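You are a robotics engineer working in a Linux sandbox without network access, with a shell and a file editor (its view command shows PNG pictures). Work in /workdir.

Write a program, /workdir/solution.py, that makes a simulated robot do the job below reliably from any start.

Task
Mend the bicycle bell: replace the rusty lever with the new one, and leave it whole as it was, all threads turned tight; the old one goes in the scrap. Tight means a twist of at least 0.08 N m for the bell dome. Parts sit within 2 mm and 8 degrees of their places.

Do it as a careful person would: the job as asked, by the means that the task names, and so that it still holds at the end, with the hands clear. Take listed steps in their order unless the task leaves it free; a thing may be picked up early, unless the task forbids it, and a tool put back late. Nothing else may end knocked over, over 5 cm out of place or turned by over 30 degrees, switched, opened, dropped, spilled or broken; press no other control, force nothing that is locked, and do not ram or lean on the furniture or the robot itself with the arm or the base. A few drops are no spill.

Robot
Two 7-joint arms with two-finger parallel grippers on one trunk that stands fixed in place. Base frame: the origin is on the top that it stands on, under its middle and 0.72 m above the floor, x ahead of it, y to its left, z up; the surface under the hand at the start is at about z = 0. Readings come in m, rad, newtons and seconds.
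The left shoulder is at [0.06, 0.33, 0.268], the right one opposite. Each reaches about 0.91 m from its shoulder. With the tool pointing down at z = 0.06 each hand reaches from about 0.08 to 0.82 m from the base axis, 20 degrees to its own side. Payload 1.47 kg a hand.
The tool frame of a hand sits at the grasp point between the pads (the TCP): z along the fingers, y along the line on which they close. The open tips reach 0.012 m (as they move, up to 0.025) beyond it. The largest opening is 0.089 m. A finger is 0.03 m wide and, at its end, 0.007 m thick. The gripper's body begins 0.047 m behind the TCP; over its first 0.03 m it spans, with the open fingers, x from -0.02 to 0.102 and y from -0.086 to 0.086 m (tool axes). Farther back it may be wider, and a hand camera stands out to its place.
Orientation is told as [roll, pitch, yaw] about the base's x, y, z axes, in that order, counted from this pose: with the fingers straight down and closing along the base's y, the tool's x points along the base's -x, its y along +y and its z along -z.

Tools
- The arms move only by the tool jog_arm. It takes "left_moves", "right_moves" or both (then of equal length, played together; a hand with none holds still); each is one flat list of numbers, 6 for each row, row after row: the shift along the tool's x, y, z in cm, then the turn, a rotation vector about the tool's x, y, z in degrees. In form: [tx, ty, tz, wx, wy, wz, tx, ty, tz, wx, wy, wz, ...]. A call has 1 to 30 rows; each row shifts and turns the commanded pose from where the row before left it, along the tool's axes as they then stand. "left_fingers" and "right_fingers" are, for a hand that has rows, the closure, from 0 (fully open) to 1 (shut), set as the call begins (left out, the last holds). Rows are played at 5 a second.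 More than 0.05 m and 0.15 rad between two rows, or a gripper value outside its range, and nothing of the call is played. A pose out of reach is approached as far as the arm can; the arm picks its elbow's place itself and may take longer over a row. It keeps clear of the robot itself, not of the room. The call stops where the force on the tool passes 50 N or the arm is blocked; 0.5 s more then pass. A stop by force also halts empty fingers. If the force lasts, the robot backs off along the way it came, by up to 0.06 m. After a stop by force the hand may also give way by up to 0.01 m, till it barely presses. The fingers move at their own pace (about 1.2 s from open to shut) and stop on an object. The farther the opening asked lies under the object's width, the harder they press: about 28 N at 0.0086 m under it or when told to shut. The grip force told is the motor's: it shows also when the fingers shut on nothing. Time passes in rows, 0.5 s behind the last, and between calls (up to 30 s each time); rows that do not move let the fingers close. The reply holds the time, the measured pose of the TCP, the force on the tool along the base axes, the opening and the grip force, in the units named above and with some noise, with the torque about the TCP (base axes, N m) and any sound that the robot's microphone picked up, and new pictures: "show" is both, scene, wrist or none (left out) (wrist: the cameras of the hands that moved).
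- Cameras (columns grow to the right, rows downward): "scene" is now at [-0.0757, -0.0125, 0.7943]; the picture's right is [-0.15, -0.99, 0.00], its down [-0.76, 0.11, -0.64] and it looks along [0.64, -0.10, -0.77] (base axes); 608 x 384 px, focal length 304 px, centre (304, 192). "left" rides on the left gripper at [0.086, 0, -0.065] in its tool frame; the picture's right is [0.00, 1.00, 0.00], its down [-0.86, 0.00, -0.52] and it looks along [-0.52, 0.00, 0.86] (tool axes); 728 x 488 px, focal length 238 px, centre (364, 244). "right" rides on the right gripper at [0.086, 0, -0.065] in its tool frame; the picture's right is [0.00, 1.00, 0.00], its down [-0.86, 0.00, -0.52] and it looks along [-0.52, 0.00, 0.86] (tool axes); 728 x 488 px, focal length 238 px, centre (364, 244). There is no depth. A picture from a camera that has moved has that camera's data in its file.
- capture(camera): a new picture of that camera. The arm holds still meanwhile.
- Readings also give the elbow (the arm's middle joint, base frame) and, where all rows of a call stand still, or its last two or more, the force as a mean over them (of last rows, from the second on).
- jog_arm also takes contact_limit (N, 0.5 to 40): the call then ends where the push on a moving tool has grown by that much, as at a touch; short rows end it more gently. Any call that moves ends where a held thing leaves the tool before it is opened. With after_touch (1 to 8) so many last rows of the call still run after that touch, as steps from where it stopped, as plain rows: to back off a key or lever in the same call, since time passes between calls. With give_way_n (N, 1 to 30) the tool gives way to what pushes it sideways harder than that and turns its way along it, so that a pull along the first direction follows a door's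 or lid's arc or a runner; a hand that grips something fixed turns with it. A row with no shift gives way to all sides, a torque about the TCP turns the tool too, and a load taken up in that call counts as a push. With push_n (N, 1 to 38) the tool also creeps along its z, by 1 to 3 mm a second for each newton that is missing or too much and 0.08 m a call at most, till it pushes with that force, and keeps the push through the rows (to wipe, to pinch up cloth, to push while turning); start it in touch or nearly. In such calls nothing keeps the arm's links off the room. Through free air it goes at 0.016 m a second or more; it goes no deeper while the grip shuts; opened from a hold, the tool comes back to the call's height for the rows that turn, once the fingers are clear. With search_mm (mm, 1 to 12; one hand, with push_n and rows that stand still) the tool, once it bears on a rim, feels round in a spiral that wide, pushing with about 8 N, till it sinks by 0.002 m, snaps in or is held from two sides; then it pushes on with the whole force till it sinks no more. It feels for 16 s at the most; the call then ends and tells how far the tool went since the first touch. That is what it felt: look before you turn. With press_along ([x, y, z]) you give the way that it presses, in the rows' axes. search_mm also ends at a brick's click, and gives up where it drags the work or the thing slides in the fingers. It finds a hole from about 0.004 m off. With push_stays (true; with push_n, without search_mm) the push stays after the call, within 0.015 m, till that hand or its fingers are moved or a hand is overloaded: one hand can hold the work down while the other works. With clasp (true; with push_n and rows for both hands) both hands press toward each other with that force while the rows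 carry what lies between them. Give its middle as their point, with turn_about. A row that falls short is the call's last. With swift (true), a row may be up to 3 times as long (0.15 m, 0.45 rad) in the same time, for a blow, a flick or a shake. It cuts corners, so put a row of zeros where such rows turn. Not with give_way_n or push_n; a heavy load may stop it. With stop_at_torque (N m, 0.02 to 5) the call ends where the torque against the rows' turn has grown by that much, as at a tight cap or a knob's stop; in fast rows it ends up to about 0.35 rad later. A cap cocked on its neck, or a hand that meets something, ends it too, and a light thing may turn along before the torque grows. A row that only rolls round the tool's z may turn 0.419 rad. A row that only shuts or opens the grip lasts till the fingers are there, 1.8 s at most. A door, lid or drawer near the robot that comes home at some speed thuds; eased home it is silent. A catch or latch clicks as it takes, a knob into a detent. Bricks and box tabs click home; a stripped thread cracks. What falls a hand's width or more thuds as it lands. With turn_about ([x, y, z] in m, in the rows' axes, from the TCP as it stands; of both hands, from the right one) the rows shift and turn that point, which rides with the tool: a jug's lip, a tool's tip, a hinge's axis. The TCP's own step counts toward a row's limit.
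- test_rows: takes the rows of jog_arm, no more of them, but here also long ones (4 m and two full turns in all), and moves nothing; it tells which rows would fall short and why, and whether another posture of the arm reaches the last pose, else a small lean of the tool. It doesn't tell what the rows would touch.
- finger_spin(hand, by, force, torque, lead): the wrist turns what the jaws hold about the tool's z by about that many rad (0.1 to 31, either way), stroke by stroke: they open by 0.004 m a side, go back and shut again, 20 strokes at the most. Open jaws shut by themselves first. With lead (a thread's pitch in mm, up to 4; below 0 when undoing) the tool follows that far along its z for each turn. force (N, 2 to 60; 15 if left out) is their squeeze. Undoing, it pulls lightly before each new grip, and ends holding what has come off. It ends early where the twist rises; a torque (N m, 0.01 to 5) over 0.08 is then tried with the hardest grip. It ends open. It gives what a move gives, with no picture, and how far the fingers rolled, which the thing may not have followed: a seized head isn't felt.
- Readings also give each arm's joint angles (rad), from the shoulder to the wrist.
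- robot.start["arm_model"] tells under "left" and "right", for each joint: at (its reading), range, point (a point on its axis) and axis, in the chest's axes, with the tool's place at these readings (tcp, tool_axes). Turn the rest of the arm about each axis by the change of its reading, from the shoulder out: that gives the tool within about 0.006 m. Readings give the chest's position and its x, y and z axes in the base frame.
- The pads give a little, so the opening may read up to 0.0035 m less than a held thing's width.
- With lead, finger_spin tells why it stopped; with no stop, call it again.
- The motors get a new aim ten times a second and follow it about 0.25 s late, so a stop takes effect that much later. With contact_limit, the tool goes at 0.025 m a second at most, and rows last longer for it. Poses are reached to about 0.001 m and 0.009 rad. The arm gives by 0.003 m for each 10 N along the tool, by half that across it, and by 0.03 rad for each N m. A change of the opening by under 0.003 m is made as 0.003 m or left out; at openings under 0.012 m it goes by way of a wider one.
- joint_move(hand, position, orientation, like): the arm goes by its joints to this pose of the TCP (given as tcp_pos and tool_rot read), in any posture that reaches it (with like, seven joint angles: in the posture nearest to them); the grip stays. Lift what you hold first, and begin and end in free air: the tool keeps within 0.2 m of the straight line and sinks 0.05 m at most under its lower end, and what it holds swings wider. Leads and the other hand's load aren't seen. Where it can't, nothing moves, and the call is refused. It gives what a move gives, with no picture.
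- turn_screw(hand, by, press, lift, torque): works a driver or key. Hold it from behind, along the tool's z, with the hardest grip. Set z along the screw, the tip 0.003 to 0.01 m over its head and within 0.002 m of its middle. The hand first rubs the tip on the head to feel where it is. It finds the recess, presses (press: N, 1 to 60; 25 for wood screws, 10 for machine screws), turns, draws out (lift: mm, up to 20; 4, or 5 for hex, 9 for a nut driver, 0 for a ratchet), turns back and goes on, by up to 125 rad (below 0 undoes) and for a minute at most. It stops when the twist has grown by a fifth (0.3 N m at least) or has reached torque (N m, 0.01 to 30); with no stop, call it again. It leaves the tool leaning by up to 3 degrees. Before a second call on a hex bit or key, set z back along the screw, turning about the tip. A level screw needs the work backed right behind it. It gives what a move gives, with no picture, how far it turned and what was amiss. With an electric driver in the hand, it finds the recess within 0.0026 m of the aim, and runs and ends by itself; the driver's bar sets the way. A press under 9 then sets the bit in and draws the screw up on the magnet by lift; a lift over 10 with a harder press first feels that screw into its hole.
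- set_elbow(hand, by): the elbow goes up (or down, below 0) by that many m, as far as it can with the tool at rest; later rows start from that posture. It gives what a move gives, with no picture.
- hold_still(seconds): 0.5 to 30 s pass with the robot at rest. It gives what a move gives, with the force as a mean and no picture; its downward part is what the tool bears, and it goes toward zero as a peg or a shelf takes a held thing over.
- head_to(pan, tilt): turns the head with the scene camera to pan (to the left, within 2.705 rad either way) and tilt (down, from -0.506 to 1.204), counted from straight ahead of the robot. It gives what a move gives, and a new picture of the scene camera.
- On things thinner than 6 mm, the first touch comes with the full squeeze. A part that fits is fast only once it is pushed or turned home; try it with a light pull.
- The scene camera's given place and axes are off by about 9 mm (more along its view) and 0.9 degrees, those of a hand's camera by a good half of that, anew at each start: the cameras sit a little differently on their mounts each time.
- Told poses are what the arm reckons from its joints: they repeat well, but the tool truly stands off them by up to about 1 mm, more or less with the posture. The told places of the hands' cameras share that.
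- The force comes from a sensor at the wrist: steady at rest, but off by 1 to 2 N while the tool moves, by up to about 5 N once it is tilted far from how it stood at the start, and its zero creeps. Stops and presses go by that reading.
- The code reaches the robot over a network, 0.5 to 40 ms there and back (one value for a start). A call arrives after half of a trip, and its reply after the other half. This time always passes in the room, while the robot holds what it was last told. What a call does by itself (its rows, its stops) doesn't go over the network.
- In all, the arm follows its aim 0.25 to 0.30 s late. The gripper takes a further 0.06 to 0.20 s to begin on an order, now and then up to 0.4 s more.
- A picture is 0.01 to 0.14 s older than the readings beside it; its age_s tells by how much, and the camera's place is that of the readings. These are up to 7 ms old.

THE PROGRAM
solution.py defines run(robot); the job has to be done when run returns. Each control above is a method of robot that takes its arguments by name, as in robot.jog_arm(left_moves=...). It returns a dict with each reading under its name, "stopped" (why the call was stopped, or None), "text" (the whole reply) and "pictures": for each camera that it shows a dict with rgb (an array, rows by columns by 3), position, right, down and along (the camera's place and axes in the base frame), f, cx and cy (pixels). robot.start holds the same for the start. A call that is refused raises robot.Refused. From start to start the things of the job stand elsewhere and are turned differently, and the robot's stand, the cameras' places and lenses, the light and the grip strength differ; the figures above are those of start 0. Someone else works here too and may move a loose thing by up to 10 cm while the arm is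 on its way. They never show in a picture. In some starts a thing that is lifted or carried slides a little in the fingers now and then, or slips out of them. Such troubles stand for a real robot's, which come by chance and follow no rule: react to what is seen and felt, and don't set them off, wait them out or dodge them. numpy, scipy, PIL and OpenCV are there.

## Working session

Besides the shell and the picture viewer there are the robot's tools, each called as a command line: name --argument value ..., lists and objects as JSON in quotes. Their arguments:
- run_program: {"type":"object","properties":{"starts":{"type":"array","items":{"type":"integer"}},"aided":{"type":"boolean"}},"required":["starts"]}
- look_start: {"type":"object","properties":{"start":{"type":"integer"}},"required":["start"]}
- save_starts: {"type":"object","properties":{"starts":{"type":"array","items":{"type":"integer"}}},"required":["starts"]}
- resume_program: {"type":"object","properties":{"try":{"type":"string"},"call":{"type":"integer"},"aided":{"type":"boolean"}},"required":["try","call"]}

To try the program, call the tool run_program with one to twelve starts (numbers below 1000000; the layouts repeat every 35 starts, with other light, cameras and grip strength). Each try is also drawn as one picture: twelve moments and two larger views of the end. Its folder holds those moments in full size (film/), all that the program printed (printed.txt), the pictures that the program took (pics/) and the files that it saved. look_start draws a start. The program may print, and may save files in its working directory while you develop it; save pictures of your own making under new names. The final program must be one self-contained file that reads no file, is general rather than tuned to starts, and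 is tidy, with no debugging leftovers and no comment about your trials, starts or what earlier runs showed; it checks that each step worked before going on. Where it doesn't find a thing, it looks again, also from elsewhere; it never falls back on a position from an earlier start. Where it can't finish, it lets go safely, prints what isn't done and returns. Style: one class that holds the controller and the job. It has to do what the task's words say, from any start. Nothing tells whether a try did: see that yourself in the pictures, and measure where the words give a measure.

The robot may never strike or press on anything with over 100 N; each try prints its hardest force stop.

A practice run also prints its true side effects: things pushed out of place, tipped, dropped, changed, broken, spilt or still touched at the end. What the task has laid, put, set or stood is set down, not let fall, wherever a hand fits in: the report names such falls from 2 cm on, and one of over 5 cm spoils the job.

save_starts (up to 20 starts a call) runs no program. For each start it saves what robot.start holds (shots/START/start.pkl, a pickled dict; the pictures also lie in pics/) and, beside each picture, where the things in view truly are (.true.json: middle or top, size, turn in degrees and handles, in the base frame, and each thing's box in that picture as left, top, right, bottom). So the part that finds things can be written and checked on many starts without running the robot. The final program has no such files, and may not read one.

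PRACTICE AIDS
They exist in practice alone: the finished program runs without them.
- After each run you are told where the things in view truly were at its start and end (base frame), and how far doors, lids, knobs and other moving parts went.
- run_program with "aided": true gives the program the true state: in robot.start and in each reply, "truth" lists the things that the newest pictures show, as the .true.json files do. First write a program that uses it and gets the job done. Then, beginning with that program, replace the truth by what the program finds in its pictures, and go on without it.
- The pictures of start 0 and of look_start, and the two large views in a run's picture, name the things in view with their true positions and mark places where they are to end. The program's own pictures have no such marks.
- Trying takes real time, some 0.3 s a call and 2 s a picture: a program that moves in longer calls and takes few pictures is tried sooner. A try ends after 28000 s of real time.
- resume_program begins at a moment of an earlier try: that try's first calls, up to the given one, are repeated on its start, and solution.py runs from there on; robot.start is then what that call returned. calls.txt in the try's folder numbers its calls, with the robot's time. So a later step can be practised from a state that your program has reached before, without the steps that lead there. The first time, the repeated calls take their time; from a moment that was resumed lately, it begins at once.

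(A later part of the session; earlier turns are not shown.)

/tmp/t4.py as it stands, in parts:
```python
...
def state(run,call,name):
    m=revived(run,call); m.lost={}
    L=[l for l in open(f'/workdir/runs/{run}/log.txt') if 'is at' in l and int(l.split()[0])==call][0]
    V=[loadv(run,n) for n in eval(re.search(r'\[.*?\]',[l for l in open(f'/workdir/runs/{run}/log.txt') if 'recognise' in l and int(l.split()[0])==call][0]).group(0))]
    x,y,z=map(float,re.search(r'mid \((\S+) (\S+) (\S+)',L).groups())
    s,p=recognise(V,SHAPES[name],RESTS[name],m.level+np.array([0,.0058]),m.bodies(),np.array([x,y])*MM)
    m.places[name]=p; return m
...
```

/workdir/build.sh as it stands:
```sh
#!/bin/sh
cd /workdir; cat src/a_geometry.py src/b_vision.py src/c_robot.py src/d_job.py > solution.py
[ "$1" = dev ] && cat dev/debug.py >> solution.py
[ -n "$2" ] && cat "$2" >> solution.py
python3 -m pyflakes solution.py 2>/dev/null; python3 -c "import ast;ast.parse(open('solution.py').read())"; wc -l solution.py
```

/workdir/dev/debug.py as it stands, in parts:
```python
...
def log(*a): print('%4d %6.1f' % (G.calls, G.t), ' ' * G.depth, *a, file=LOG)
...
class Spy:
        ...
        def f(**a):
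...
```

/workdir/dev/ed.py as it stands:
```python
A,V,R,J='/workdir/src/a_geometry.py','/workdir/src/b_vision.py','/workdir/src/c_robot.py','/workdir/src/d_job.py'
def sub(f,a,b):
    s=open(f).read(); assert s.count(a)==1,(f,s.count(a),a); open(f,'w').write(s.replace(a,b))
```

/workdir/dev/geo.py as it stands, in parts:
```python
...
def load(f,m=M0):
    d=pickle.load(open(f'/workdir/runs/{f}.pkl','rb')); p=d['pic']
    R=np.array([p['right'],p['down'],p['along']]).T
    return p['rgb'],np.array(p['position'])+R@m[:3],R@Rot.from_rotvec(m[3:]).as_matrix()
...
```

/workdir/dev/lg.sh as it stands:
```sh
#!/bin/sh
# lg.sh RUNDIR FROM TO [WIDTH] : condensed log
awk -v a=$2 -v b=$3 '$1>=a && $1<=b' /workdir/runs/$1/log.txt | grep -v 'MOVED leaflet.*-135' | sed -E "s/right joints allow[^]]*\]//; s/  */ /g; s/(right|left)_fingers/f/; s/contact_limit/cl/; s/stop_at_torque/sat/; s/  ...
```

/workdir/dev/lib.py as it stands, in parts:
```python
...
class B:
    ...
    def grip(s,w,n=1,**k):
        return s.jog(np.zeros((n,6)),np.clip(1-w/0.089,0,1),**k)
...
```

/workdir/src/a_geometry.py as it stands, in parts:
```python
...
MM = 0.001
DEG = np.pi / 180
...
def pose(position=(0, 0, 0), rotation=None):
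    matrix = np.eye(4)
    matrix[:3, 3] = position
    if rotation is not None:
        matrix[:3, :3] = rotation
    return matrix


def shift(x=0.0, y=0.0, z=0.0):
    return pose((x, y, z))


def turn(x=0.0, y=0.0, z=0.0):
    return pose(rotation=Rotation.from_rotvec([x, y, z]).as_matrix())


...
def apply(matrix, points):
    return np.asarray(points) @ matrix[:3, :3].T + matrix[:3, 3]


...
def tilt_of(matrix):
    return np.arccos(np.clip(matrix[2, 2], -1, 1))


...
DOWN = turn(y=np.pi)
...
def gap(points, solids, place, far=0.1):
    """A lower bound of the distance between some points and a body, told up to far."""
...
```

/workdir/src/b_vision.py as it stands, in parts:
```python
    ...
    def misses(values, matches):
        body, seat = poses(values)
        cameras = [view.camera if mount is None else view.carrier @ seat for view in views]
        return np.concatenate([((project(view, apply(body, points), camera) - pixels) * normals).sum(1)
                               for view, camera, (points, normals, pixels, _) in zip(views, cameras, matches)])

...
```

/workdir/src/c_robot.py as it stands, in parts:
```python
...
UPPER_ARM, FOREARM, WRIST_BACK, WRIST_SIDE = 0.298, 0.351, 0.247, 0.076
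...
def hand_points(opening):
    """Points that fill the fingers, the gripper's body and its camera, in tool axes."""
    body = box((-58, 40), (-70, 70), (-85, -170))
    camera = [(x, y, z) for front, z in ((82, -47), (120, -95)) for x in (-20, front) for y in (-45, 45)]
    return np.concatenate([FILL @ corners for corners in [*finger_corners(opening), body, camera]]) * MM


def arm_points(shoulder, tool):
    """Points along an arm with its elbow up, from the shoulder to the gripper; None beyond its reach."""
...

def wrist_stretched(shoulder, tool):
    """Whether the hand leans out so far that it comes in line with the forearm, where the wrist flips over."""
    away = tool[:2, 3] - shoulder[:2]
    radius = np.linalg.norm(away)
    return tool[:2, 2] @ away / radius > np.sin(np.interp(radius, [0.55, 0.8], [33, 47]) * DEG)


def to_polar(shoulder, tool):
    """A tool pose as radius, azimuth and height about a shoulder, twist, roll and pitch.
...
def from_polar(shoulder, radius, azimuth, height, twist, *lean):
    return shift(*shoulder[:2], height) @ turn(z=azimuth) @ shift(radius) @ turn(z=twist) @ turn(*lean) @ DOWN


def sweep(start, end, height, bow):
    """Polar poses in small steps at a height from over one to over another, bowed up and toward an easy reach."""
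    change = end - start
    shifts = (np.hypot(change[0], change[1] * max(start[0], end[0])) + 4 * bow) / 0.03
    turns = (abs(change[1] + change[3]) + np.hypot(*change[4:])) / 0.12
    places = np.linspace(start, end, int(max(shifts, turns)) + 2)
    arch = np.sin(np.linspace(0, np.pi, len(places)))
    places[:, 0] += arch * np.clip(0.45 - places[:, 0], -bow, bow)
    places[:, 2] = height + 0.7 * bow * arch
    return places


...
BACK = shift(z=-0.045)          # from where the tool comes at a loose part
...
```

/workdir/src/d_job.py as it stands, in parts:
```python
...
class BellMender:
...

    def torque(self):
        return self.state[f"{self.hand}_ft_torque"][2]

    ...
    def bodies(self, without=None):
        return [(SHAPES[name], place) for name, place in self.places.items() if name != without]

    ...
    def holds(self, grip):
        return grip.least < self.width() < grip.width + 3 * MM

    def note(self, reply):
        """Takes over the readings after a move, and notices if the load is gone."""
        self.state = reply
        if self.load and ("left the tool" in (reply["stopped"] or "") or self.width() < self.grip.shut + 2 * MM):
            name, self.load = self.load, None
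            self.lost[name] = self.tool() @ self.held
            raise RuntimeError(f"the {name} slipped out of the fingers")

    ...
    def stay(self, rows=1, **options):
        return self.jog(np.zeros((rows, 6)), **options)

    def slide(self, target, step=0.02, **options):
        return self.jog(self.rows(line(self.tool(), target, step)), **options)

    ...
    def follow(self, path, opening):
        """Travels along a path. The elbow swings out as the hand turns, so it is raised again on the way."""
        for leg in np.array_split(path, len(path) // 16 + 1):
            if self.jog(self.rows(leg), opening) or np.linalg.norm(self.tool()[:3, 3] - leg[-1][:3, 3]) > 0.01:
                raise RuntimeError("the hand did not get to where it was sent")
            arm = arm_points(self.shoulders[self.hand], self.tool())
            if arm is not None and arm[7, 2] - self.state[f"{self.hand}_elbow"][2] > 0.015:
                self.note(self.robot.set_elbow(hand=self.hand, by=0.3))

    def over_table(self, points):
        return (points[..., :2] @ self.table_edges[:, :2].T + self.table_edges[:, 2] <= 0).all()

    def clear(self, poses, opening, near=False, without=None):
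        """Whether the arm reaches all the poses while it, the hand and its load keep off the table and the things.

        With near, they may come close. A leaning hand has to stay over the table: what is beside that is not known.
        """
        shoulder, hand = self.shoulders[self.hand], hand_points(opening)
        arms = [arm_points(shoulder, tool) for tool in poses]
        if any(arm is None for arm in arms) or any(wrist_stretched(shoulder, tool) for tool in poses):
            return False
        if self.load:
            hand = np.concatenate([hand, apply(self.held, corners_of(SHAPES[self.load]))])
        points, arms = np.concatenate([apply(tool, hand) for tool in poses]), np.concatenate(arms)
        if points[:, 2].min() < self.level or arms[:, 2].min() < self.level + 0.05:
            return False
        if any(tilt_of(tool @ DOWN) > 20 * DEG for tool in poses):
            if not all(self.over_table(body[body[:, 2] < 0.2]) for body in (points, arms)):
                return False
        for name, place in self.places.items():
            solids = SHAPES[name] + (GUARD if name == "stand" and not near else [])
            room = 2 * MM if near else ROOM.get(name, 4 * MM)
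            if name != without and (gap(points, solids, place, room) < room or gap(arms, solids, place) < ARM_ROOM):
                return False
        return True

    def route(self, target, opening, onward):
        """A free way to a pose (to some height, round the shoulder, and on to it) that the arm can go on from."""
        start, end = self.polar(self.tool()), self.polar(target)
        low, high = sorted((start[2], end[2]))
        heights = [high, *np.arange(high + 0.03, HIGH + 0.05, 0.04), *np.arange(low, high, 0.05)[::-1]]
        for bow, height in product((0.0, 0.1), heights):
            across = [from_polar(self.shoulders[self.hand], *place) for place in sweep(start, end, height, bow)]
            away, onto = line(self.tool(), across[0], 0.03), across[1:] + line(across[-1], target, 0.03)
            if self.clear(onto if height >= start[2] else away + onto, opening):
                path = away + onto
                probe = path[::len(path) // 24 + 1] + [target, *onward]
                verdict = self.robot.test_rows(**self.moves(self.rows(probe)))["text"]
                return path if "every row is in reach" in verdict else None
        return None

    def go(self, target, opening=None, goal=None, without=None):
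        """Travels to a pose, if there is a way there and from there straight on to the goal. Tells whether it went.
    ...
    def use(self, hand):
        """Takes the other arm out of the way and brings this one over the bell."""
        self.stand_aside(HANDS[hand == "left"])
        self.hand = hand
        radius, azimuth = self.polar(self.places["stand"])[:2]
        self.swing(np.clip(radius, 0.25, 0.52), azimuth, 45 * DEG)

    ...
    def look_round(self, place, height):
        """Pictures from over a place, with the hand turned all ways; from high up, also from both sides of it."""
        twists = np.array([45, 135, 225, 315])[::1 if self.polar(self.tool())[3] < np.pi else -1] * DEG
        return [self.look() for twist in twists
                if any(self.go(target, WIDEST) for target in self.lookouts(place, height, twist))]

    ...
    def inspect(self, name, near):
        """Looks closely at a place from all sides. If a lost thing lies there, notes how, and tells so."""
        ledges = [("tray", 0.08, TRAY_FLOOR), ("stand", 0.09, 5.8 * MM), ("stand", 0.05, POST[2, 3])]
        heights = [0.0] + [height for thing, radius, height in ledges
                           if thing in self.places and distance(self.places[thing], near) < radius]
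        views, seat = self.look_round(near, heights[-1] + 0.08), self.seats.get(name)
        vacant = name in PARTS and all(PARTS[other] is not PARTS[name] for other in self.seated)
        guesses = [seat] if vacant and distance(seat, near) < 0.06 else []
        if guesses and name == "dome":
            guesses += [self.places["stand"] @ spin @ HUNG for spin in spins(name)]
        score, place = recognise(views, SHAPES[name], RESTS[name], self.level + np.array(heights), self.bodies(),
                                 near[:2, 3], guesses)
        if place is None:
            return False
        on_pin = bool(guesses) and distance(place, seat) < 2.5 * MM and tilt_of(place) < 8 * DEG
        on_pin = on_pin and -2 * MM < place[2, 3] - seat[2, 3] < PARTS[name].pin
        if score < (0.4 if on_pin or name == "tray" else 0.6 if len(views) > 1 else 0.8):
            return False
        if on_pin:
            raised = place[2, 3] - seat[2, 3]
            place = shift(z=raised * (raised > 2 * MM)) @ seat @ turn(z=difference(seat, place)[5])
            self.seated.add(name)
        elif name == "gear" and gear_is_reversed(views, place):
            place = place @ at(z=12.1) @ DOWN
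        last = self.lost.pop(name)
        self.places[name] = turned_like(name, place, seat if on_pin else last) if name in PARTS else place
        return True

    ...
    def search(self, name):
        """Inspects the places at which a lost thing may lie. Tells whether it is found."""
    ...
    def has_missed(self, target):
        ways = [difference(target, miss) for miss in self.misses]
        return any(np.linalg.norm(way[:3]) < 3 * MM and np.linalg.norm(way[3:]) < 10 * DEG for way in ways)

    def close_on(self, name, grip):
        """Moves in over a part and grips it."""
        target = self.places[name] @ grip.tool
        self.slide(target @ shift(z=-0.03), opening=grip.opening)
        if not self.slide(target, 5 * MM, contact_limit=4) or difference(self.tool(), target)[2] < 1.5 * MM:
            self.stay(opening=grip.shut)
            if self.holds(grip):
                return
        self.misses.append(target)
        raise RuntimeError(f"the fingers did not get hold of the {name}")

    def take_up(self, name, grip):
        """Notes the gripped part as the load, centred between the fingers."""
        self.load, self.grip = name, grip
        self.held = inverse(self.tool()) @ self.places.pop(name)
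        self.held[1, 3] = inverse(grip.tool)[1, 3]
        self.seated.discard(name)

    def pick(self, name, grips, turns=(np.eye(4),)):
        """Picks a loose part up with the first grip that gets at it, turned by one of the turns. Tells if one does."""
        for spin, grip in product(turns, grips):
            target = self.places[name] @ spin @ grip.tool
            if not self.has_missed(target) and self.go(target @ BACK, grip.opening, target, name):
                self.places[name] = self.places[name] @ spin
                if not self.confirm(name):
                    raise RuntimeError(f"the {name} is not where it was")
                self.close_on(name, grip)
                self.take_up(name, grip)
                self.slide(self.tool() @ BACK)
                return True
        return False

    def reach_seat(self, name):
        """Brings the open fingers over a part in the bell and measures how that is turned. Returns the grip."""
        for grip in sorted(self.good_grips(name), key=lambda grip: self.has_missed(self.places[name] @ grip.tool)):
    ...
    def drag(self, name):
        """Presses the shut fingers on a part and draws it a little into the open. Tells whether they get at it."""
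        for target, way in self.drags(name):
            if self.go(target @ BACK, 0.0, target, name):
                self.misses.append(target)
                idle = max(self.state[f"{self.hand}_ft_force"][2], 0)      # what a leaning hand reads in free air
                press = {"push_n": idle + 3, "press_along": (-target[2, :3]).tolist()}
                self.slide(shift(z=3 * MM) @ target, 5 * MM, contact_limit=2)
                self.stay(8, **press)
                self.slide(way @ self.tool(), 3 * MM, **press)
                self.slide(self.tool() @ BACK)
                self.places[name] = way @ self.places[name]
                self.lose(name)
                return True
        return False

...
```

```bash
cd /workdir; grep -n -m1 "hardest press" runs/066_start1035/log.txt | cut -c1-400; sh dev/lg.sh 066_start1035 474 545 200 | grep -v "fit \|look v\|~ right" | head -70
```

```text
768: 477  751.1        . r jog_a 11 {'contact_limit': 2} (370.8 -175.8 26.2 y111.4 t68.9) F [-0.5  0.7  0.8] Tz 0.0 w19.1 el 128 the right forearm leant on something, up to 56 N hardest press of base, trunk or arm so far: 55 N stops so far: 1 stopped in row 7 (right hand): the arm was blocked (forearm on something outside); the commanded pose is now the mea TRUE [0.38, -0.2, 0.027] y57.0 t69
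 474 746.7 . r set_e 0 {by: 0.3} (370.3 -176.8 59.1 y113.1 t68.8) F [-0.3 0.9 0.8] Tz -0.05 w19.1 TRUE [0.38, -0.201, 0.06] y57.0 t69
 475 746.7 HAS_SLID
 475 746.7 -> has_slid False
 476 749.2 . r 7 {cl: 4} (369.9 -176.7 28.2 y112.1 t69.3) F [-0.5 0.8 0.9] Tz 0.0 w19.1 TRUE [0.379, -0.201, 0.029] y57.0 t69
 477 751.1 . r 11 {cl: 2} (370.8 -175.8 26.2 y111.4 t68.9) F [-0.5 0.7 0.8] Tz 0.0 w19.1 the right forearm leant on something, up to 56 N hardest press of base, trunk or arm so far: 55 N stops so far:
 477 751.1 LET_GO
 478 751.1 MOVED double gear [0.38, -0.2, 0.027] 57.0 69 -> [0.373, -0.184, 0.01] 65.0 89
 478 752.3 . r 1 {f: 0.66} (370.7 -175.8 26.3 y111.4 t69.0) F [-0.5 0.8 0.8] Tz -0.01 w29.9 the right forearm leant on something, up to 8 N hardest press of base, trunk or arm so far: 55 N stops so fa
 479 753.2 . r 2 (370.6 -175.9 36.5 y111.5 t68.9) F [-0.3 0.8 0.3] Tz -0.05 w29.9 hardest press of base, trunk or arm so far: 55 N stops so far: 1 
 480 754.4 . r 3 (371.1 -176.2 86.2 y111.5 t68.9) F [-0.7 0.8 0.6] Tz 0.02 w29.9 hardest press of base, trunk or arm so far: 55 N stops so far: 1 
 480 754.4 SEARCH gear
 480 754.4 INSPECT gear
 481 756.1 . r 1 {f: 0.0} (371.0 -175.9 86.0 y111.5 t68.9) F [-0.5 0.7 0.7] Tz -0.01 w88.7 hardest press of base, trunk or arm so far: 55 N stops so far: 1 
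 483 758.8 . r 10 {f: 0.0} (374.5 -184.9 86.8 y88.8 t32.3) F [-0.5 0.2 0.6] Tz 0.02 w88.7 hardest press of base, trunk or arm so far: 55 N stops so far: 1 
 484 759.6 . r set_e 0 {by: 0.3} (374.9 -185.0 86.9 y88.7 t32.4) F [-0.5 0.3 0.2] Tz 0.02 w88.7 hardest press of base, trunk or arm so far: 55 N stops so far: 1 
 485 762.0 . r 9 {f: 0.0} (377.4 -193.7 79.6 y67.9 t0.2) F [-0.4 -0.7 0.9] Tz 0.0 w88.7 hardest press of base, trunk or arm so far: 55 N stops so far: 1 
 486 762.9 . r set_e 0 {by: 0.3} (377.4 -193.5 79.5 y68.0 t0.3) F [-0.4 -0.4 0.9] Tz 0.0 w88.7 hardest press of base, trunk or arm so far: 55 N stops so far: 1 
 489 765.2 . r 8 {f: 0.0} (377.3 -193.1 79.4 y113.4 t0.2) F [-0.3 -0.6 1.1] Tz -0.01 w88.7 hardest press of base, trunk or arm so far: 55 N stops so far: 1 
 490 766.0 . r set_e 0 {by: 0.3} (377.3 -193.4 79.5 y113.2 t0.2) F [-0.4 -0.4 1.1] Tz 0.0 w88.7 hardest press of base, trunk or arm so far: 55 N stops so far: 1 
 491 768.2 . r 8 {f: 0.0} (378.0 -193.5 79.8 y158.2 t0.2) F [-0.1 -0.2 0.6] Tz -0.01 w88.7 hardest press of base, trunk or arm so far: 55 N stops so far: 1 
 492 769.4 . r set_e 0 {by: 0.3} (378.1 -193.3 80.1 y158.1 t0.2) F [-0.3 -0.5 0.6] Tz 0.0 w88.7 hardest press of base, trunk or arm so far: 55 N stops so far: 1 
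 495 771.7 . r 8 {f: 0.0} (377.8 -193.9 79.7 y-156.8 t0.3) F [0. -0.7 1.] Tz 0.0 w88.7 hardest press of base, trunk or arm so far: 55 N stops so far: 1 
 496 772.8 . r set_e 0 {by: 0.3} (377.6 -193.8 80.0 y-156.9 t0.2) F [-0.2 -0.3 0.9] Tz -0.01 w88.7 hardest press of base, trunk or arm so far: 55 N stops so far: 1 
 497 775.0 . r 8 {f: 0.0} (378.5 -193.6 79.8 y-111.6 t0.4) F [0. -0.4 0.9] Tz -0.01 w88.7 hardest press of base, trunk or arm so far: 55 N stops so far: 1 
 498 775.8 . r set_e 0 {by: 0.3} (378.5 -193.7 79.7 y-111.7 t0.3) F [-0.1 -0.3 0.7] Tz -0.01 w88.7 hardest press of base, trunk or arm so far: 55 N stops so far: 1 
 503 775.8 recognise [75, 76, 77] 0.88 (378.1 -186.9 10.4 y-27.4 t90.0)
 503 775.8 is at (378.1 -186.9 10.4 y62.6 t90.0) tilt 90 mid (372.8 -183.5 10.4 y0.0 t0.0) False TRUE [0.373, -0.184, 0.01] y63.0 t90
 503 775.8 -> inspect True
 503 775.8 -> search True
 503 775.8 FETCH gear
 503 775.8 PICK gear
 504 783.0 . r 1 {f: 0.66} (378.5 -193.7 79.6 y-111.7 t0.3) F [-0.2 -0.4 0.7] Tz -0.01 w30.4 hardest press of base, trunk or arm so far: 55 N stops so far: 1 
 514 787.6 . r 12 {f: 0.66} (355.3 -177.7 79.1 y-161.7 t23.4) F [0.6 -0.5 1.4] Tz 0.04 w30.4 hardest press of base, trunk or arm so far: 55 N stops so far: 1 
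 515 790.3 . r 11 {f: 0.66} (336.1 -164.2 63.2 y152.3 t45.3) F [0.6 -0.1 1.6] Tz -0.04 w30.4 hardest press of base, trunk or arm so far: 55 N stops so far: 1 
 516 791.3 . r set_e 0 {by: 0.3} (336.3 -164.1 63.2 y152.4 t45.3) F [0.4 0. 1.1] Tz -0.05 w30.4 hardest press of base, trunk or arm so far: 55 N stops so far: 1 
 516 791.3 CONFIRM gear
 517 791.3 -> confirm True
 517 791.3 CLOSE_ON gear
 518 792.4 . r 1 {f: 0.66} (344.6 -170.5 51.6 y152.9 t44.7) F [0.6 0.2 1.2] Tz -0.06 w30.4 hardest press of base, trunk or arm so far: 55 N stops so far: 1 
 519 794.2 . r 6 {cl: 4} (364.9 -179.5 31.1 y152.8 t45.3) F [0.4 0. 1.4] Tz -0.04 w30.4 hardest press of base, trunk or arm so far: 55 N stops so far: 1 
 520 795.4 . r 1 {f: 0.89} (364.9 -179.5 31.1 y152.8 t45.3) F [0.4 0.3 1.5] Tz -0.06 w20.0 hardest press of base, trunk or arm so far: 55 N stops so far: 1 
 521 796.5 . r 3 (336.2 -165.2 62.6 y152.8 t45.2) F [0.4 0. 0.9] Tz -0.05 w20.0 hardest press of base, trunk or arm so far: 55 N stops so far: 1 TRUE [0.344, -0.169, 0.041] y63.0 t90
 521 796.5 -> pick True
 521 796.5 LAY_DOWN
 521 796.5 REACH_SPOT
 524 800.4 . r 13 (327.3 -156.3 64.0 y-155.7 t15.3) F [-0.3 0. 1.1] Tz -0.01 w20.0 hardest press of base, trunk or arm so far: 55 N stops so far: 1 TRUE [0.325, -0.157, 0.041] y150.0 t60
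 525 801.5 . r 12 (325.0 -156.2 63.6 y-151.2 t12.9) F [0.5 -0.7 1.] Tz 0.03 w20.0 hardest press of base, trunk or arm so far: 55 N stops so far: 1 TRUE [0.322, -0.158, 0.041] y156.0 t58
 526 801.5 REFUSEDrm row 1 steps farther than a row can; nothing moved
 526 801.5 BUG reach_spot Traceback (most recent call last):
 526 801.5 BUG lay_down Traceback (most recent call last):
 526 801.5 BUG fetch Traceback (most recent call last):
 526 801.5 BUG take Traceback (most recent call last):
 526 801.5 BUG set_aside Traceback (most recent call last):
 526 801.5 RECOVER gear
 527 803.7 . r 8 {cl: 10} (325.3 -156.0 99.3 y-151.4 t13.0) F [0.2 -0.6 1.] Tz 0.01 w20.0 hardest press of base, trunk or arm so far: 55 N stops so far: 1 TRUE [0.322, -0.157, 0.076] y156.0 t58
 527 803.7 LAY_DOWN
 527 803.7 REACH_SPOT
 532 809.8 . r 13 (306.0 -137.9 99.5 y-99.3 t15.8) F [-0.5 0. 0.7] Tz 0.0 w20.0 hardest press of base, trunk or arm so far: 55 N stops so far: 1 TRUE [0.303, -0.152, 0.081] y-138.0 t29
 533 810.9 . r set_e 0 {by: 0.3} (305.8 -138.3 99.0 y-99.3 t15.8) F [-0.3 0. 0.5] Tz 0.0 w20.0 hardest press of base, trunk or arm so far: 55 N stops so far: 1 TRUE [0.303, -0.152, 0.08] y-138.0 t29
 534 814.0 . r 13 (287.2 -123.4 64.8 y-51.8 t42.1) F [0. 0.5 1.] Tz -0.06 w20.0 hardest press of base, trunk or arm so far: 55 N stops so far: 1 TRUE [0.3, -0.14, 0.054] y-87.0 t3
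 535 814.9 . r set_e 0 {by: 0.3} (287.1 -123.7 64.3 y-51.8 t42.0) F [0. 0.5 0.8] Tz -0.06 w20.0 hardest press of base, trunk or arm so far: 55 N stops so far: 1 TRUE [0.3, -0.14, 0.054] y-87.0 t3
 536 814.9 HAS_SLID
 536 814.9 -> has_slid False
 537 817.0 . r 7 {cl: 4} (287.4 -124.1 33.5 y-51.8 t42.0) F [-0.3 0.3 0.8] Tz -0.03 w20.0 hardest press of base, trunk or arm so far: 55 N stops so far: 1 TRUE [0.3, -0.14, 0.023] y-87.0 t3
 538 819.2 . r 11 {cl: 2} (287.4 -123.8 29.2 y-51.4 t42.1) F [0. 0.4 1.1] Tz -0.06 w20.0 hardest press of base, trunk or arm so far: 55 N stops so far: 1 STOP 8  TRUE [0.3, -0.14, 0.019] y-87.0 t3
 538 819.2 LET_GO
 539 819.2 MOVED double gear [0.3, -0.14, 0.019] -87.0 3 -> [0.286, -0.105, 0.006] 158.0 180
 539 820.4 . r 1 {f: 0.66} (287.4 -123.8 29.2 y-51.4 t42.1) F [0.2 0.6 0.8] Tz -0.08 w30.7 hardest press of base, trunk or arm so far: 55 N stops so far: 1 
 540 821.5 . r 3 (287.2 -124.1 39.0 y-51.5 t42.1) F [0. 0.4 0.8] Tz -0.06 w30.7 hardest press of base, trunk or arm so far: 55 N stops so far: 1 
 541 822.7 . r 3 (287.1 -124.7 89.5 y-51.4 t41.8) F [0.1 0.3 0.6] Tz -0.05 w30.7 hardest press of base, trunk or arm so far: 55 N stops so far: 1 
```

```bash
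cd /workdir; grep -l "hardest press" runs/0[4-6]*/log.txt | while read f; do echo $f $(grep -m1 "hardest press" $f | sed -E 's/  */ /g' | cut -c1-190); done; ls -d runs/0[4-6]* | wc -l; grep -n "set_e" runs/066_start1035/log.txt | awk '$2>460 && $2<480' | cut -c1-200; grep "place " runs/066_start1035/log.txt | cut -c1-150
```

```text
runs/053_start241/log.txt 182 269.3 . r jog_a 13 (434.6 -185.2 64.0 y-66.3 t67.4) F [ 1. 0. -0.4] Tz 0.11 w19.9 el 358 the right forearm leant on something, up to 73 N hardest press of base, trunk or arm so far: 46
runs/053_start243/log.txt 217 307.9 . r jog_a 12 {'contact_limit': 2} (346.2 -76.4 40.6 y125.8 t68.6) F [0.5 1.7 0.7] Tz -0.21 w20.0 el 128 the right forearm leant on something, up to 73 N hardest press of base, tru
runs/066_start1035/log.txt 477 751.1 . r jog_a 11 {'contact_limit': 2} (370.8 -175.8 26.2 y111.4 t68.9) F [-0.5 0.7 0.8] Tz 0.0 w19.1 el 128 the right forearm leant on something, up to 56 N hardest press of base, tru
158
753: 472  742.5         . r set_e 0 {'by': 0.3} (325.2 -132.2 63.6 y173.8 t42.8) F [0.8 0.1 1.6] Tz -0.03 w19.1 el 110  TRUE [0.349, -0.135, 0.053] y76.0 t95
755: 474  746.7         . r set_e 0 {'by': 0.3} (370.3 -176.8 59.1 y113.1 t68.8) F [-0.3  0.9  0.8] Tz -0.05 w19.1 el 130  TRUE [0.38, -0.201, 0.06] y57.0 t69
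  46   68.1   place stand (280.0 -300.0 -0.2 y-90.0 t0.0) TRUE [0.28, -0.3, 0.084] y-90.0 t0
  46   68.1   place gear (276.8 -315.3 65.8 y74.0 t0.0) 
  46   68.1   place striker (280.0 -300.0 65.8 y-90.0 t0.0) 
  46   68.1   place rusty lever (262.9 -290.9 65.8 y160.0 t0.0) TRUE [0.252, -0.294, 0.073] y-90.0 t0
  46   68.1   place dome (280.0 -300.0 71.1 y160.0 t0.0) TRUE [0.28, -0.3, 0.084] y-90.0 t0
  46   68.1   place leaflet (538.1 -409.9 -0.8 y-96.5 t0.0) TRUE [0.537, -0.41, 0.133] y-96.0 t0
  46   68.1   place tray (290.2 -562.9 -0.2 y89.9 t0.0) TRUE [0.29, -0.56, 0.012] y-90.0 t0
  46   68.1   place new lever (167.9 -228.4 -0.2 y-13.3 t0.0) TRUE [0.178, -0.225, 0.007] y97.0 t0
```

```bash
cd /workdir; cat > dev/fk.py <<'E'
import pickle,sys,glob,numpy as np
exec(open('/workdir/src/a_geometry.py').read()); exec(open('/workdir/src/b_vision.py').read()); exec(open('/workdir/src/c_robot.py').read())
np.set_printoptions(precision=3,suppress=True,linewidth=160)
def fk(d):
    s,h=d['state'],d['hand']; m=d['model'][h]
    chest=pose(s['chest position'],np.array(s['chest axes']).T); T=chest; pts=[]
    for q,q0,p,a in zip(s[h+'_joint angles'],m['at'],m['point'],m['axis']):
        pts.append(apply(T,p)); T=T@shift(*p)@turn(*np.multiply(a,q-q0))@shift(*np.negative(p))
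    pts.append(apply(T,m['tcp'])); return np.array(pts)
if __name__=='__main__':
  for run,call in (('066_start1035',475),('053_start243',217),('053_start241',182)):
    fs=[f for f in sorted(glob.glob('/workdir/runs/%s/m*.pkl'%run)) if int(f[-8:-4])<=call+3]
    d=pickle.load(open(fs[-1],'rb')); s,h=d['state'],d['hand']; print(fs[-1],np.array(s[h+'_joint angles'])); print(np.array(d['model'][h]['range']).T)
    tool=pose(s[h+'_tcp_pos'],Rotation.from_euler('xyz',s[h+'_tool_rot']).as_matrix())@DOWN
    print(fk(d).T); print('model',arm_points(d['shoulders'][h],tool)[[0,7,15,23,31]].T)
E
python3 dev/fk.py
```

```text
/workdir/runs/066_start1035/m0475.pkl [ 0.915  1.016  0.159  1.819  2.199 -1.491 -0.185]
[[-3.054 -2.025 -3.054 -0.052 -3.054 -1.658 -3.054]
 [ 3.054  2.059  3.054  3.159  3.054  3.107  3.054]]
[[ 0.06   0.06   0.212  0.222  0.285  0.285  0.317  0.37 ]
 [-0.33  -0.33  -0.133 -0.106  0.067  0.067 -0.047 -0.176]
 [ 0.268  0.268  0.422  0.378  0.079  0.079  0.113  0.059]]
model [[ 0.06   0.15   0.217  0.283  0.326]
 [-0.33  -0.141  0.002  0.036 -0.07 ]
 [ 0.268  0.48   0.167  0.148  0.104]]
/workdir/runs/053_start243/m0215.pkl [ 1.192  1.072  0.094  1.662  2.203 -1.504 -0.297]
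[[-3.054 -2.025 -3.054 -0.052 -3.054 -1.658 -3.054]
 [ 3.054  2.059  3.054  3.159  3.054  3.107  3.054]]
[[ 0.06   0.06   0.155  0.16   0.206  0.206  0.259  0.344]
 [-0.33  -0.33  -0.091 -0.066  0.138  0.138  0.032 -0.079]
 [ 0.268  0.268  0.408  0.363  0.08   0.08   0.113  0.059]]
model [[ 0.06   0.11   0.15   0.204  0.274]
 [-0.33  -0.116  0.054  0.104  0.012]
 [ 0.268  0.469  0.164  0.147  0.103]]
/workdir/runs/053_start241/m0172.pkl [-0.037  0.454  0.171  2.084  1.363  0.49   1.028]
[[-3.054 -2.025 -3.054 -0.052 -3.054 -1.658 -3.054]
 [ 3.054  2.059  3.054  3.159  3.054  3.107  3.054]]
[[ 0.06   0.06   0.188  0.235  0.491  0.491  0.565  0.619]
 [-0.33  -0.33  -0.335 -0.328 -0.28  -0.28  -0.285 -0.201]
 [ 0.268  0.268  0.531  0.509  0.273  0.273  0.175  0.063]]
model [[ 0.06   0.244  0.459  0.53   0.574]
 [-0.33  -0.326 -0.322 -0.339 -0.27 ]
 [ 0.268  0.502  0.225  0.246  0.155]]
```

```bash
cd /workdir; cat > dev/flips.py <<'E'
import pickle,sys,glob,numpy as np
exec(open('/workdir/dev/fk.py').read().split("if __name__")[0])
for d in sorted(sum((glob.glob('/workdir/runs/%s*_start*'%r) for r in sys.argv[1:]),[])):
    out=[]
    for f in sorted(glob.glob(d+'/m[0-9]*.pkl')):
        try: k=pickle.load(open(f,'rb'))
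        except Exception as e: continue
        s,h=k['state'],k['hand']; q=s[h+'_joint angles']
        if q[5]<0.0:
            tool=pose(s[h+'_tcp_pos'],Rotation.from_euler('xyz',s[h+'_tool_rot']).as_matrix())@DOWN
            p=to_polar(k['shoulders'][h],tool)
            out.append('%d:%s q6=%.1f r%.2f t%.0f wz%.2f'%(int(f[-8:-4]),h[0],q[5],p[0],tilt_of(tool@DOWN)/DEG,fk(k)[4,2]))
    if out: print(d.split('/')[-1],len(out),' | '.join(out[:2]+['...']+out[-1:]))
E
python3 dev/flips.py 05 06; ls -d runs/0[56]*/log.txt | wc -l
```

```text
053_start234 10 159:r q6=-0.1 r0.41 t30 wz0.31 | 169:r q6=-0.9 r0.35 t42 wz0.23 | ... | 227:r q6=-1.2 r0.33 t41 wz0.25
053_start242 1 441:r q6=-0.1 r0.52 t30 wz0.25 | ... | 441:r q6=-0.1 r0.52 t30 wz0.25
053_start243 14 215:r q6=-1.5 r0.38 t69 wz0.08 | 227:r q6=-1.1 r0.38 t0 wz0.44 | ... | 307:r q6=-0.9 r0.15 t30 wz0.25
053_start377 1 294:l q6=-0.1 r0.54 t30 wz0.24 | ... | 294:l q6=-0.1 r0.54 t30 wz0.24
065_start1025 12 232:r q6=-1.5 r0.42 t70 wz0.08 | 243:r q6=-0.9 r0.42 t0 wz0.33 | ... | 305:r q6=-0.6 r0.42 t20 wz0.34
066_start1035 7 475:r q6=-1.5 r0.35 t69 wz0.08 | 487:r q6=-0.7 r0.35 t0 wz0.33 | ... | 542:r q6=-1.7 r0.31 t42 wz0.22
94
```

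```bash
cd /workdir; cat > dev/bend.py <<'E'
import pickle,sys,glob,numpy as np
exec(open('/workdir/dev/fk.py').read().split("if __name__")[0])
def bend(sh,tool):
    a=arm_points(sh,tool)
    if a is None: return np.nan
    f=a[15]-a[8]; return np.arccos(f@tool[:3,2]/np.linalg.norm(f))/DEG
rows=[]
for d in sorted(glob.glob('/workdir/runs/0[56]*_start*')):
    for f in sorted(glob.glob(d+'/m[0-9]*.pkl')):
        k=pickle.load(open(f,'rb')); s,h=k['state'],k['hand']; q=s[h+'_joint angles']
        tool=pose(s[h+'_tcp_pos'],Rotation.from_euler('xyz',s[h+'_tool_rot']).as_matrix())@DOWN
        p=to_polar(k['shoulders'][h],tool); aw=tool[:2,3]-k['shoulders'][h][:2]
        rows.append((p[0],tool[2,3],np.arcsin(tool[:2,2]@aw/p[0])/DEG,tilt_of(tool@DOWN)/DEG,bend(k['shoulders'][h],tool),q[5]/DEG,q[4]/DEG))
R=np.array(rows); np.save('dev/bend.npy',R)
up=R[(R[:,3]<2)&(R[:,5]>0)&(R[:,1]<.2)]
for r in np.arange(.15,.75,.05):
    u=up[(up[:,0]>r)&(up[:,0]<r+.05)]
    if len(u): print('upright r%.2f n%d model %.0f..%.0f  q6 %.0f..%.0f diff %.0f..%.0f'%(r,len(u),u[:,4].min(),u[:,4].max(),u[:,5].min(),u[:,5].max(),(u[:,5]-u[:,4]).min(),(u[:,5]-u[:,4]).max()))
l=R[(R[:,3]>10)]; l=l[np.argsort(l[:,4])][:28]; print('r z out tilt bend q6 q5'); print(l.round(2))
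E
python3 dev/bend.py; sh dev/lg.sh 065_start1025 222 234 120 | grep "\. r"; sh dev/lg.sh 066_start1035 466 474 120 | grep "\. r"
```

```text
upright r0.20 n702 model 48..82  q6 38..71 diff -13..-7
upright r0.25 n384 model 42..77  q6 29..67 diff -13..-4
upright r0.30 n600 model 41..72  q6 28..68 diff -13..-1
upright r0.35 n295 model 44..69  q6 31..58 diff -13..-9
upright r0.40 n397 model 45..69  q6 32..56 diff -13..-11
upright r0.45 n529 model 48..71  q6 36..58 diff -13..-9
upright r0.50 n677 model 51..74  q6 38..63 diff -13..-9
upright r0.55 n532 model 57..79  q6 44..69 diff -13..-9
upright r0.60 n184 model 62..80  q6 50..69 diff -13..-9
upright r0.65 n77 model 71..90  q6 59..80 diff -13..-9
upright r0.70 n3 model 82..83  q6 70..72 diff -12..-11
r z out tilt bend q6 q5
[[   0.41    0.07   30.02   30.02    3.91   -4.58 -147.71]
 [   0.54    0.07   30.08   30.14    5.96   -6.88   11.92]
 [   0.52    0.07   29.88   30.14    6.21   -7.62  -31.23]
 [   0.32    0.07   14.76   15.01   24.87   12.09    1.49]
 [   0.42    0.08   17.28   19.82   25.22  -30.71  137.28]
 [   0.37    0.07   14.07   14.73   25.31   14.5    29.68]
 [   0.3     0.08   15.18   15.18   25.83   13.41   10.2 ]
 [   0.29    0.07   14.92   15.19   26.6    13.81   -9.51]
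 [   0.42    0.1    17.26   19.88   29.94  -33.98  141.29]
 [   0.44    0.07   12.57   15.01   31.24   22.12  -36.21]
 [   0.49    0.08   13.88   15.87   32.58   20.51  -21.31]
 [   0.29    0.06   13.2    20.23   33.09   21.2   -43.2 ]
 [   0.43    0.07   12.52   19.08   33.31   23.49  -41.31]
 [   0.36    0.07    9.81   15.19   34.67   24.01   33.69]
 [   0.28    0.07   12.41   18.91   35.19   20.63  -26.7 ]
 [   0.57    0.06   28.74   42.11   35.37   28.07   78.09]
 [   0.39    0.06   29.88   42.23   36.08   32.09  -95.8 ]
 [   0.49    0.1    13.85   15.93   36.81   24.69  -19.08]
 [   0.43    0.09   12.29   18.57   37.01   26.18  -34.49]
 [   0.35    0.06   29.55   42.4    37.89   27.5   -93.22]
 [   0.48    0.07   10.2    15.01   38.13   24.01    5.33]
 [   0.45    0.06   26.14   41.88   38.56   42.23  -89.32]
 [   0.4     0.06   26.98   42.11   38.85   35.98  -88.98]
 [   0.42    0.14   14.69   15.13   39.59   26.7     0.57]
 [   0.42    0.07    6.28   11.     40.58   28.82  -21.2 ]
 [   0.59    0.07   13.11   15.07   40.66   32.03  -32.2 ]
 [   0.42    0.06   24.03   42.06   41.59   39.71  -82.91]
 [   0.78    0.08   27.17   27.17   41.74   29.91  -15.81]]
 222 331.6 . r 6 {cl: 4} (414.7 -114.1 29.3 y-13.3 t41.9) F [-2.1 -1.9 0.5] Tz 0.25 w22.1 
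 223 333.0 . r 1 {f: 0.99} (414.6 -114.0 29.5 y-13.4 t41.9) F [-1.6 -1.8 0.4] Tz 0.23 w10.3 
 224 334.3 . r 3 (384.9 -107.1 63.3 y-13.4 t41.9) F [-1.8 -2. 0.2] Tz 0.25 w10.3 TRUE [0.393, -0.109, 0.043] y-13.0 t180
 226 337.9 . r 13 (390.9 -105.0 63.1 y-67.5 t14.9) F [-0.6 -0.9 0.2] Tz 0.04 w10.3 TRUE [0.39, -0.103, 0.041] y-67.0 t15
 227 341.1 . r 13 (396.3 -102.4 63.5 y-126.4 t14.0) F [0. 0.4 0.] Tz 0.0 w10.3 TRUE [0.404, -0.092, 0.046] y-126.0 t124
 228 344.8 . r 13 (401.2 -100.5 62.5 y174.8 t43.1) F [-1.3 -1.9 -0.1] Tz 0.24 w10.3 TRUE [0.421, -0.102, 0.053] y176.0 t
 229 345.7 . r set_e 0 {by: 0.3} (401.4 -100.7 62.6 y174.8 t43.1) F [-1.3 -1.8 -0.1] Tz 0.22 w10.3 TRUE [0.421, -0.102, 
 230 348.9 . r 13 (408.1 -98.1 61.0 y120.1 t70.0) F [-4.1 -5.2 0.1] Tz 0.88 w10.3 TRUE [0.419, -0.117, 0.062] y-60.0 t68
 231 349.9 . r set_e 0 {by: 0.3} (407.6 -98.6 60.5 y120.3 t70.0) F [-4.4 -5.6 0.] Tz 0.94 w10.3 TRUE [0.419, -0.118, 0.0
 233 352.4 . r 7 {cl: 4} (407.7 -97.3 38.5 y120.2 t70.0) F [-4.3 -5.8 -0.1] Tz 0.95 w10.3 the right forearm leant on som
 234 353.3 . r 1 {f: 0.76} (407.7 -97.3 38.5 y120.1 t70.0) F [-4.3 -5.7 0.1] Tz 0.93 w21.6 the right forearm leant on so
 466 729.6 . r 1 {f: 0.89} (183.2 -58.0 30.6 y13.0 t41.9) F [0.6 -0.2 1.7] Tz 0.02 w19.7 
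 467 730.8 . r 3 (153.8 -65.5 64.1 y13.1 t41.9) F [1. -0.2 1.9] Tz 0.03 w19.7 TRUE [0.161, -0.064, 0.04] y-136.0 t180
 469 734.8 . r 15 (211.8 -74.0 64.5 y-53.5 t13.9) F [0. 0. 0.7] Tz -0.02 w19.7 TRUE [0.209, -0.07, 0.039] y161.0 t152
 470 738.1 . r 14 (270.3 -97.9 63.6 y-119.7 t14.8) F [0.5 -0.6 1.3] Tz 0.02 w19.7 TRUE [0.278, -0.083, 0.044] y108.0 t12
 471 741.5 . r 14 (324.7 -131.6 64.0 y174.3 t42.9) F [0.7 0. 1.4] Tz 0.01 w19.7 TRUE [0.348, -0.134, 0.054] y76.0 t95
 472 742.5 . r set_e 0 {by: 0.3} (325.2 -132.2 63.6 y173.8 t42.8) F [0.8 0.1 1.6] Tz -0.03 w19.1 TRUE [0.349, -0.135, 0.
 473 745.9 . r 14 (370.3 -176.6 59.0 y113.0 t68.8) F [-0.4 0.8 0.8] Tz -0.03 w19.1 TRUE [0.38, -0.2, 0.06] y57.0 t69
 474 746.7 . r set_e 0 {by: 0.3} (370.3 -176.8 59.1 y113.1 t68.8) F [-0.3 0.9 0.8] Tz -0.05 w19.1 TRUE [0.38, -0.201, 0.
```

```bash
cd /workdir; grep -l "leant on" runs/0[3-6]*/log.txt | tr '\n' ' '; cp -r src src_before_flip; cat > /tmp/e.py <<'E'
exec(open('/workdir/dev/ed.py').read())
sub(R,'''def wrist_stretched(shoulder, tool):
    """Whether the hand leans out so far that it comes in line with the forearm, where the wrist flips over."""
    away = tool[:2, 3] - shoulder[:2]
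    radius = np.linalg.norm(away)
    return tool[:2, 2] @ away / radius > np.sin(np.interp(radius, [0.55, 0.8], [33, 47]) * DEG)
''','''def wrist_stretched(arm, tool):
    """Whether the hand leans out so far that it comes in line with the forearm, where the wrist flips over."""
    away, forearm = tool[:2, 3] - arm[0, :2], (arm[15] - arm[8]) / FOREARM
    radius = np.linalg.norm(away)
    return (forearm @ tool[:3, 2] > np.cos(24 * DEG)
            or tool[:2, 2] @ away / radius > np.sin(np.interp(radius, [0.55, 0.8], [33, 47]) * DEG))
''')
sub(J,'''any(wrist_stretched(shoulder, tool) for tool in poses):''','''any(map(wrist_stretched, arms, poses)):''')
sub(R,'''def sweep(start, end, height, bow):
    """Polar poses in small steps at a height from over one to over another, bowed up and toward an easy reach."""
    change = end - start
    shifts = (np.hypot(change[0], change[1] * max(start[0], end[0])) + 4 * bow) / 0.03
    turns = (abs(change[1] + change[3]) + np.hypot(*change[4:])) / 0.12
    places = np.linspace(start, end, int(max(shifts, turns)) + 2)
    arch = np.sin(np.linspace(0, np.pi, len(places)))
    places[:, 0] += arch * np.clip(0.45 - places[:, 0], -bow, bow)
    places[:, 2] = height + 0.7 * bow * arch
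    return places
''','''def sweep(start, end, height, bowed):
    """Polar poses in small steps at a height from over one to over another.

    If bowed, the way is higher in its middle and nearer to an easy reach, and the hand is upright there.
    """
    change, lean = end - start, max(np.hypot(*start[4:]), np.hypot(*end[4:]))
    shifts = (np.hypot(change[0], change[1] * max(start[0], end[0])) + 0.4 * bowed) / 0.03
    turns = (abs(change[1] + change[3]) + np.hypot(*change[4:]) + np.pi * lean * bowed) / 0.12
    places = np.linspace(start, end, int(max(shifts, turns)) + 2)
    arch = np.sin(np.linspace(0, np.pi, len(places))) * bowed
    places[:, 0] += arch * np.clip(0.45 - places[:, 0], -0.1, 0.1)
    places[:, 2] = height + 0.07 * arch
    places[:, 4:] *= 1 - arch[:, None]
    return places
''')
sub(J,'''        for bow, height in product((0.0, 0.1), heights):
            across = [from_polar(self.shoulders[self.hand], *place) for place in sweep(start, end, height, bow)]
''','''        for bowed, height in product((False, True), heights):
            across = [from_polar(self.shoulders[self.hand], *place) for place in sweep(start, end, height, bowed)]
''')
sub(J,'''                self.note(self.robot.set_elbow(hand=self.hand, by=0.3))
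''','''                self.note(self.robot.set_elbow(hand=self.hand, by=0.3))
        if self.state[f"{self.hand}_joint angles"][5] < -0.3:
            self.use(self.hand)
            raise RuntimeError("the wrist had flipped over")
''')
sub(J,'''        views, seat = self.look_round(near, heights[-1] + 0.08), self.seats.get(name)
''','''        views, seat = self.look_round(near, heights[-1] + 0.08), self.seats.get(name)
        if not views:
            return False
''')
sub(J,'''    def close_on(self, name, grip):''','''    def pinches_more(self, name, grip, target):
        """Whether the fingers would meet some other thing as they shut on a part."""
        points = np.concatenate([hand_points(opening) for opening in np.arange(grip.least, grip.opening, 0.01)])
        return any(gap(apply(target, points), *body, MM) < 0 for body in self.bodies(name))

    def close_on(self, name, grip):''')
sub(J,'''            self.stay(opening=grip.shut)
            if self.holds(grip):
                return
''','''            before = self.force()
            self.stay(opening=grip.shut)
            if self.holds(grip) and (name in self.seated or np.linalg.norm(self.force() - before) < 8):
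                return
''')
sub(J,'''    def torque(self):''','''    def force(self):
        return np.array(self.state[f"{self.hand}_ft_force"])

    def torque(self):''')
sub(J,'''max(self.state[f"{self.hand}_ft_force"][2], 0)      # what''','''max(self.force()[2], 0)      # what''')
sub(J,'''            if not self.has_missed(target) and self.go(target @ BACK, grip.opening, target, name):
                self.places[name] = self.places[name] @ spin
''','''            if self.has_missed(target) or self.pinches_more(name, grip, target):
                continue
            if self.go(target @ BACK, grip.opening, target, name):
                self.places[name] = self.places[name] @ spin
''')
sub(J,'''                self.take_up(name, grip)
                self.slide(self.tool() @ BACK)
                return True
''','''                self.take_up(name, grip)
                self.misses.append(target)              # till the part has come away
                if self.slide(self.tool() @ BACK, 5 * MM, contact_limit=10):
                    raise RuntimeError(f"the {name} does not come away")
                self.misses.pop()
                return True
''')
E
python3 /tmp/e.py; awk 'length>120' src/*.py; ./build.sh dev
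python3 - <<'E'
import re,glob,numpy as np
# force change on closing, loose picks
out=[]
for f in glob.glob('/workdir/runs/0[56]*/log.txt'):
    L=open(f).read().split('\n')
    for i,l in enumerate(L):
        if 'CLOSE_ON' in l and any(('PICK' in x) for x in L[max(0,i-14):i]) and not any('REACH_SEAT' in x for x in L[max(0,i-14):i]):
            M=[x for x in L[i+1:i+9] if ' . ' in x][:3]
            F=[re.search(r'F \[([^\]]*)\]',x) for x in M]
            if len(F)==3 and all(F) and "1 {'" in M[2]:
                a,b=[np.array(x.group(1).split(),float) for x in F[1:]]
                out.append((np.linalg.norm(a-b),f.split('/')[-2],l.split()[0],l.split()[-1]))
out.sort(reverse=True); print(len(out)); print([('%.1f'%o[0],*o[1:]) for o in out[:16]])
E
```

```text
runs/042_start202/log.txt runs/053_start234/log.txt runs/053_start241/log.txt runs/053_start243/log.txt runs/065_start1025/log.txt runs/066_start1035/log.txt 1860 solution.py
537
[('23.9', '061_start260', '161', 'lever'), ('23.4', '066_start1045', '352', 'lever'), ('18.1', '066_start1041', '319', 'lever'), ('17.0', '066_start1045', '298', 'lever'), ('16.5', '066_start1045', '434', 'lever'), ('14.2', '066_start1045', '405', 'lever'), ('9.0', '053_start244', '284', 'lever'), ('8.0', '066_start1039', '239', 'lever'), ('7.8', '065_start1029', '120', 'dome'), ('6.6', '056_start235', '279', 'lever'), ('5.8', '065_start1023', '166', 'lever'), ('5.7', '066_start1039', '569', 'gear'), ('5.5', '053_start251', '231', 'striker'), ('4.1', '060_start253', '191', 'lever'), ('3.5', '064_start1091', '163', 'lever'), ('3.4', '053_start235', '225', 'lever')]
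```

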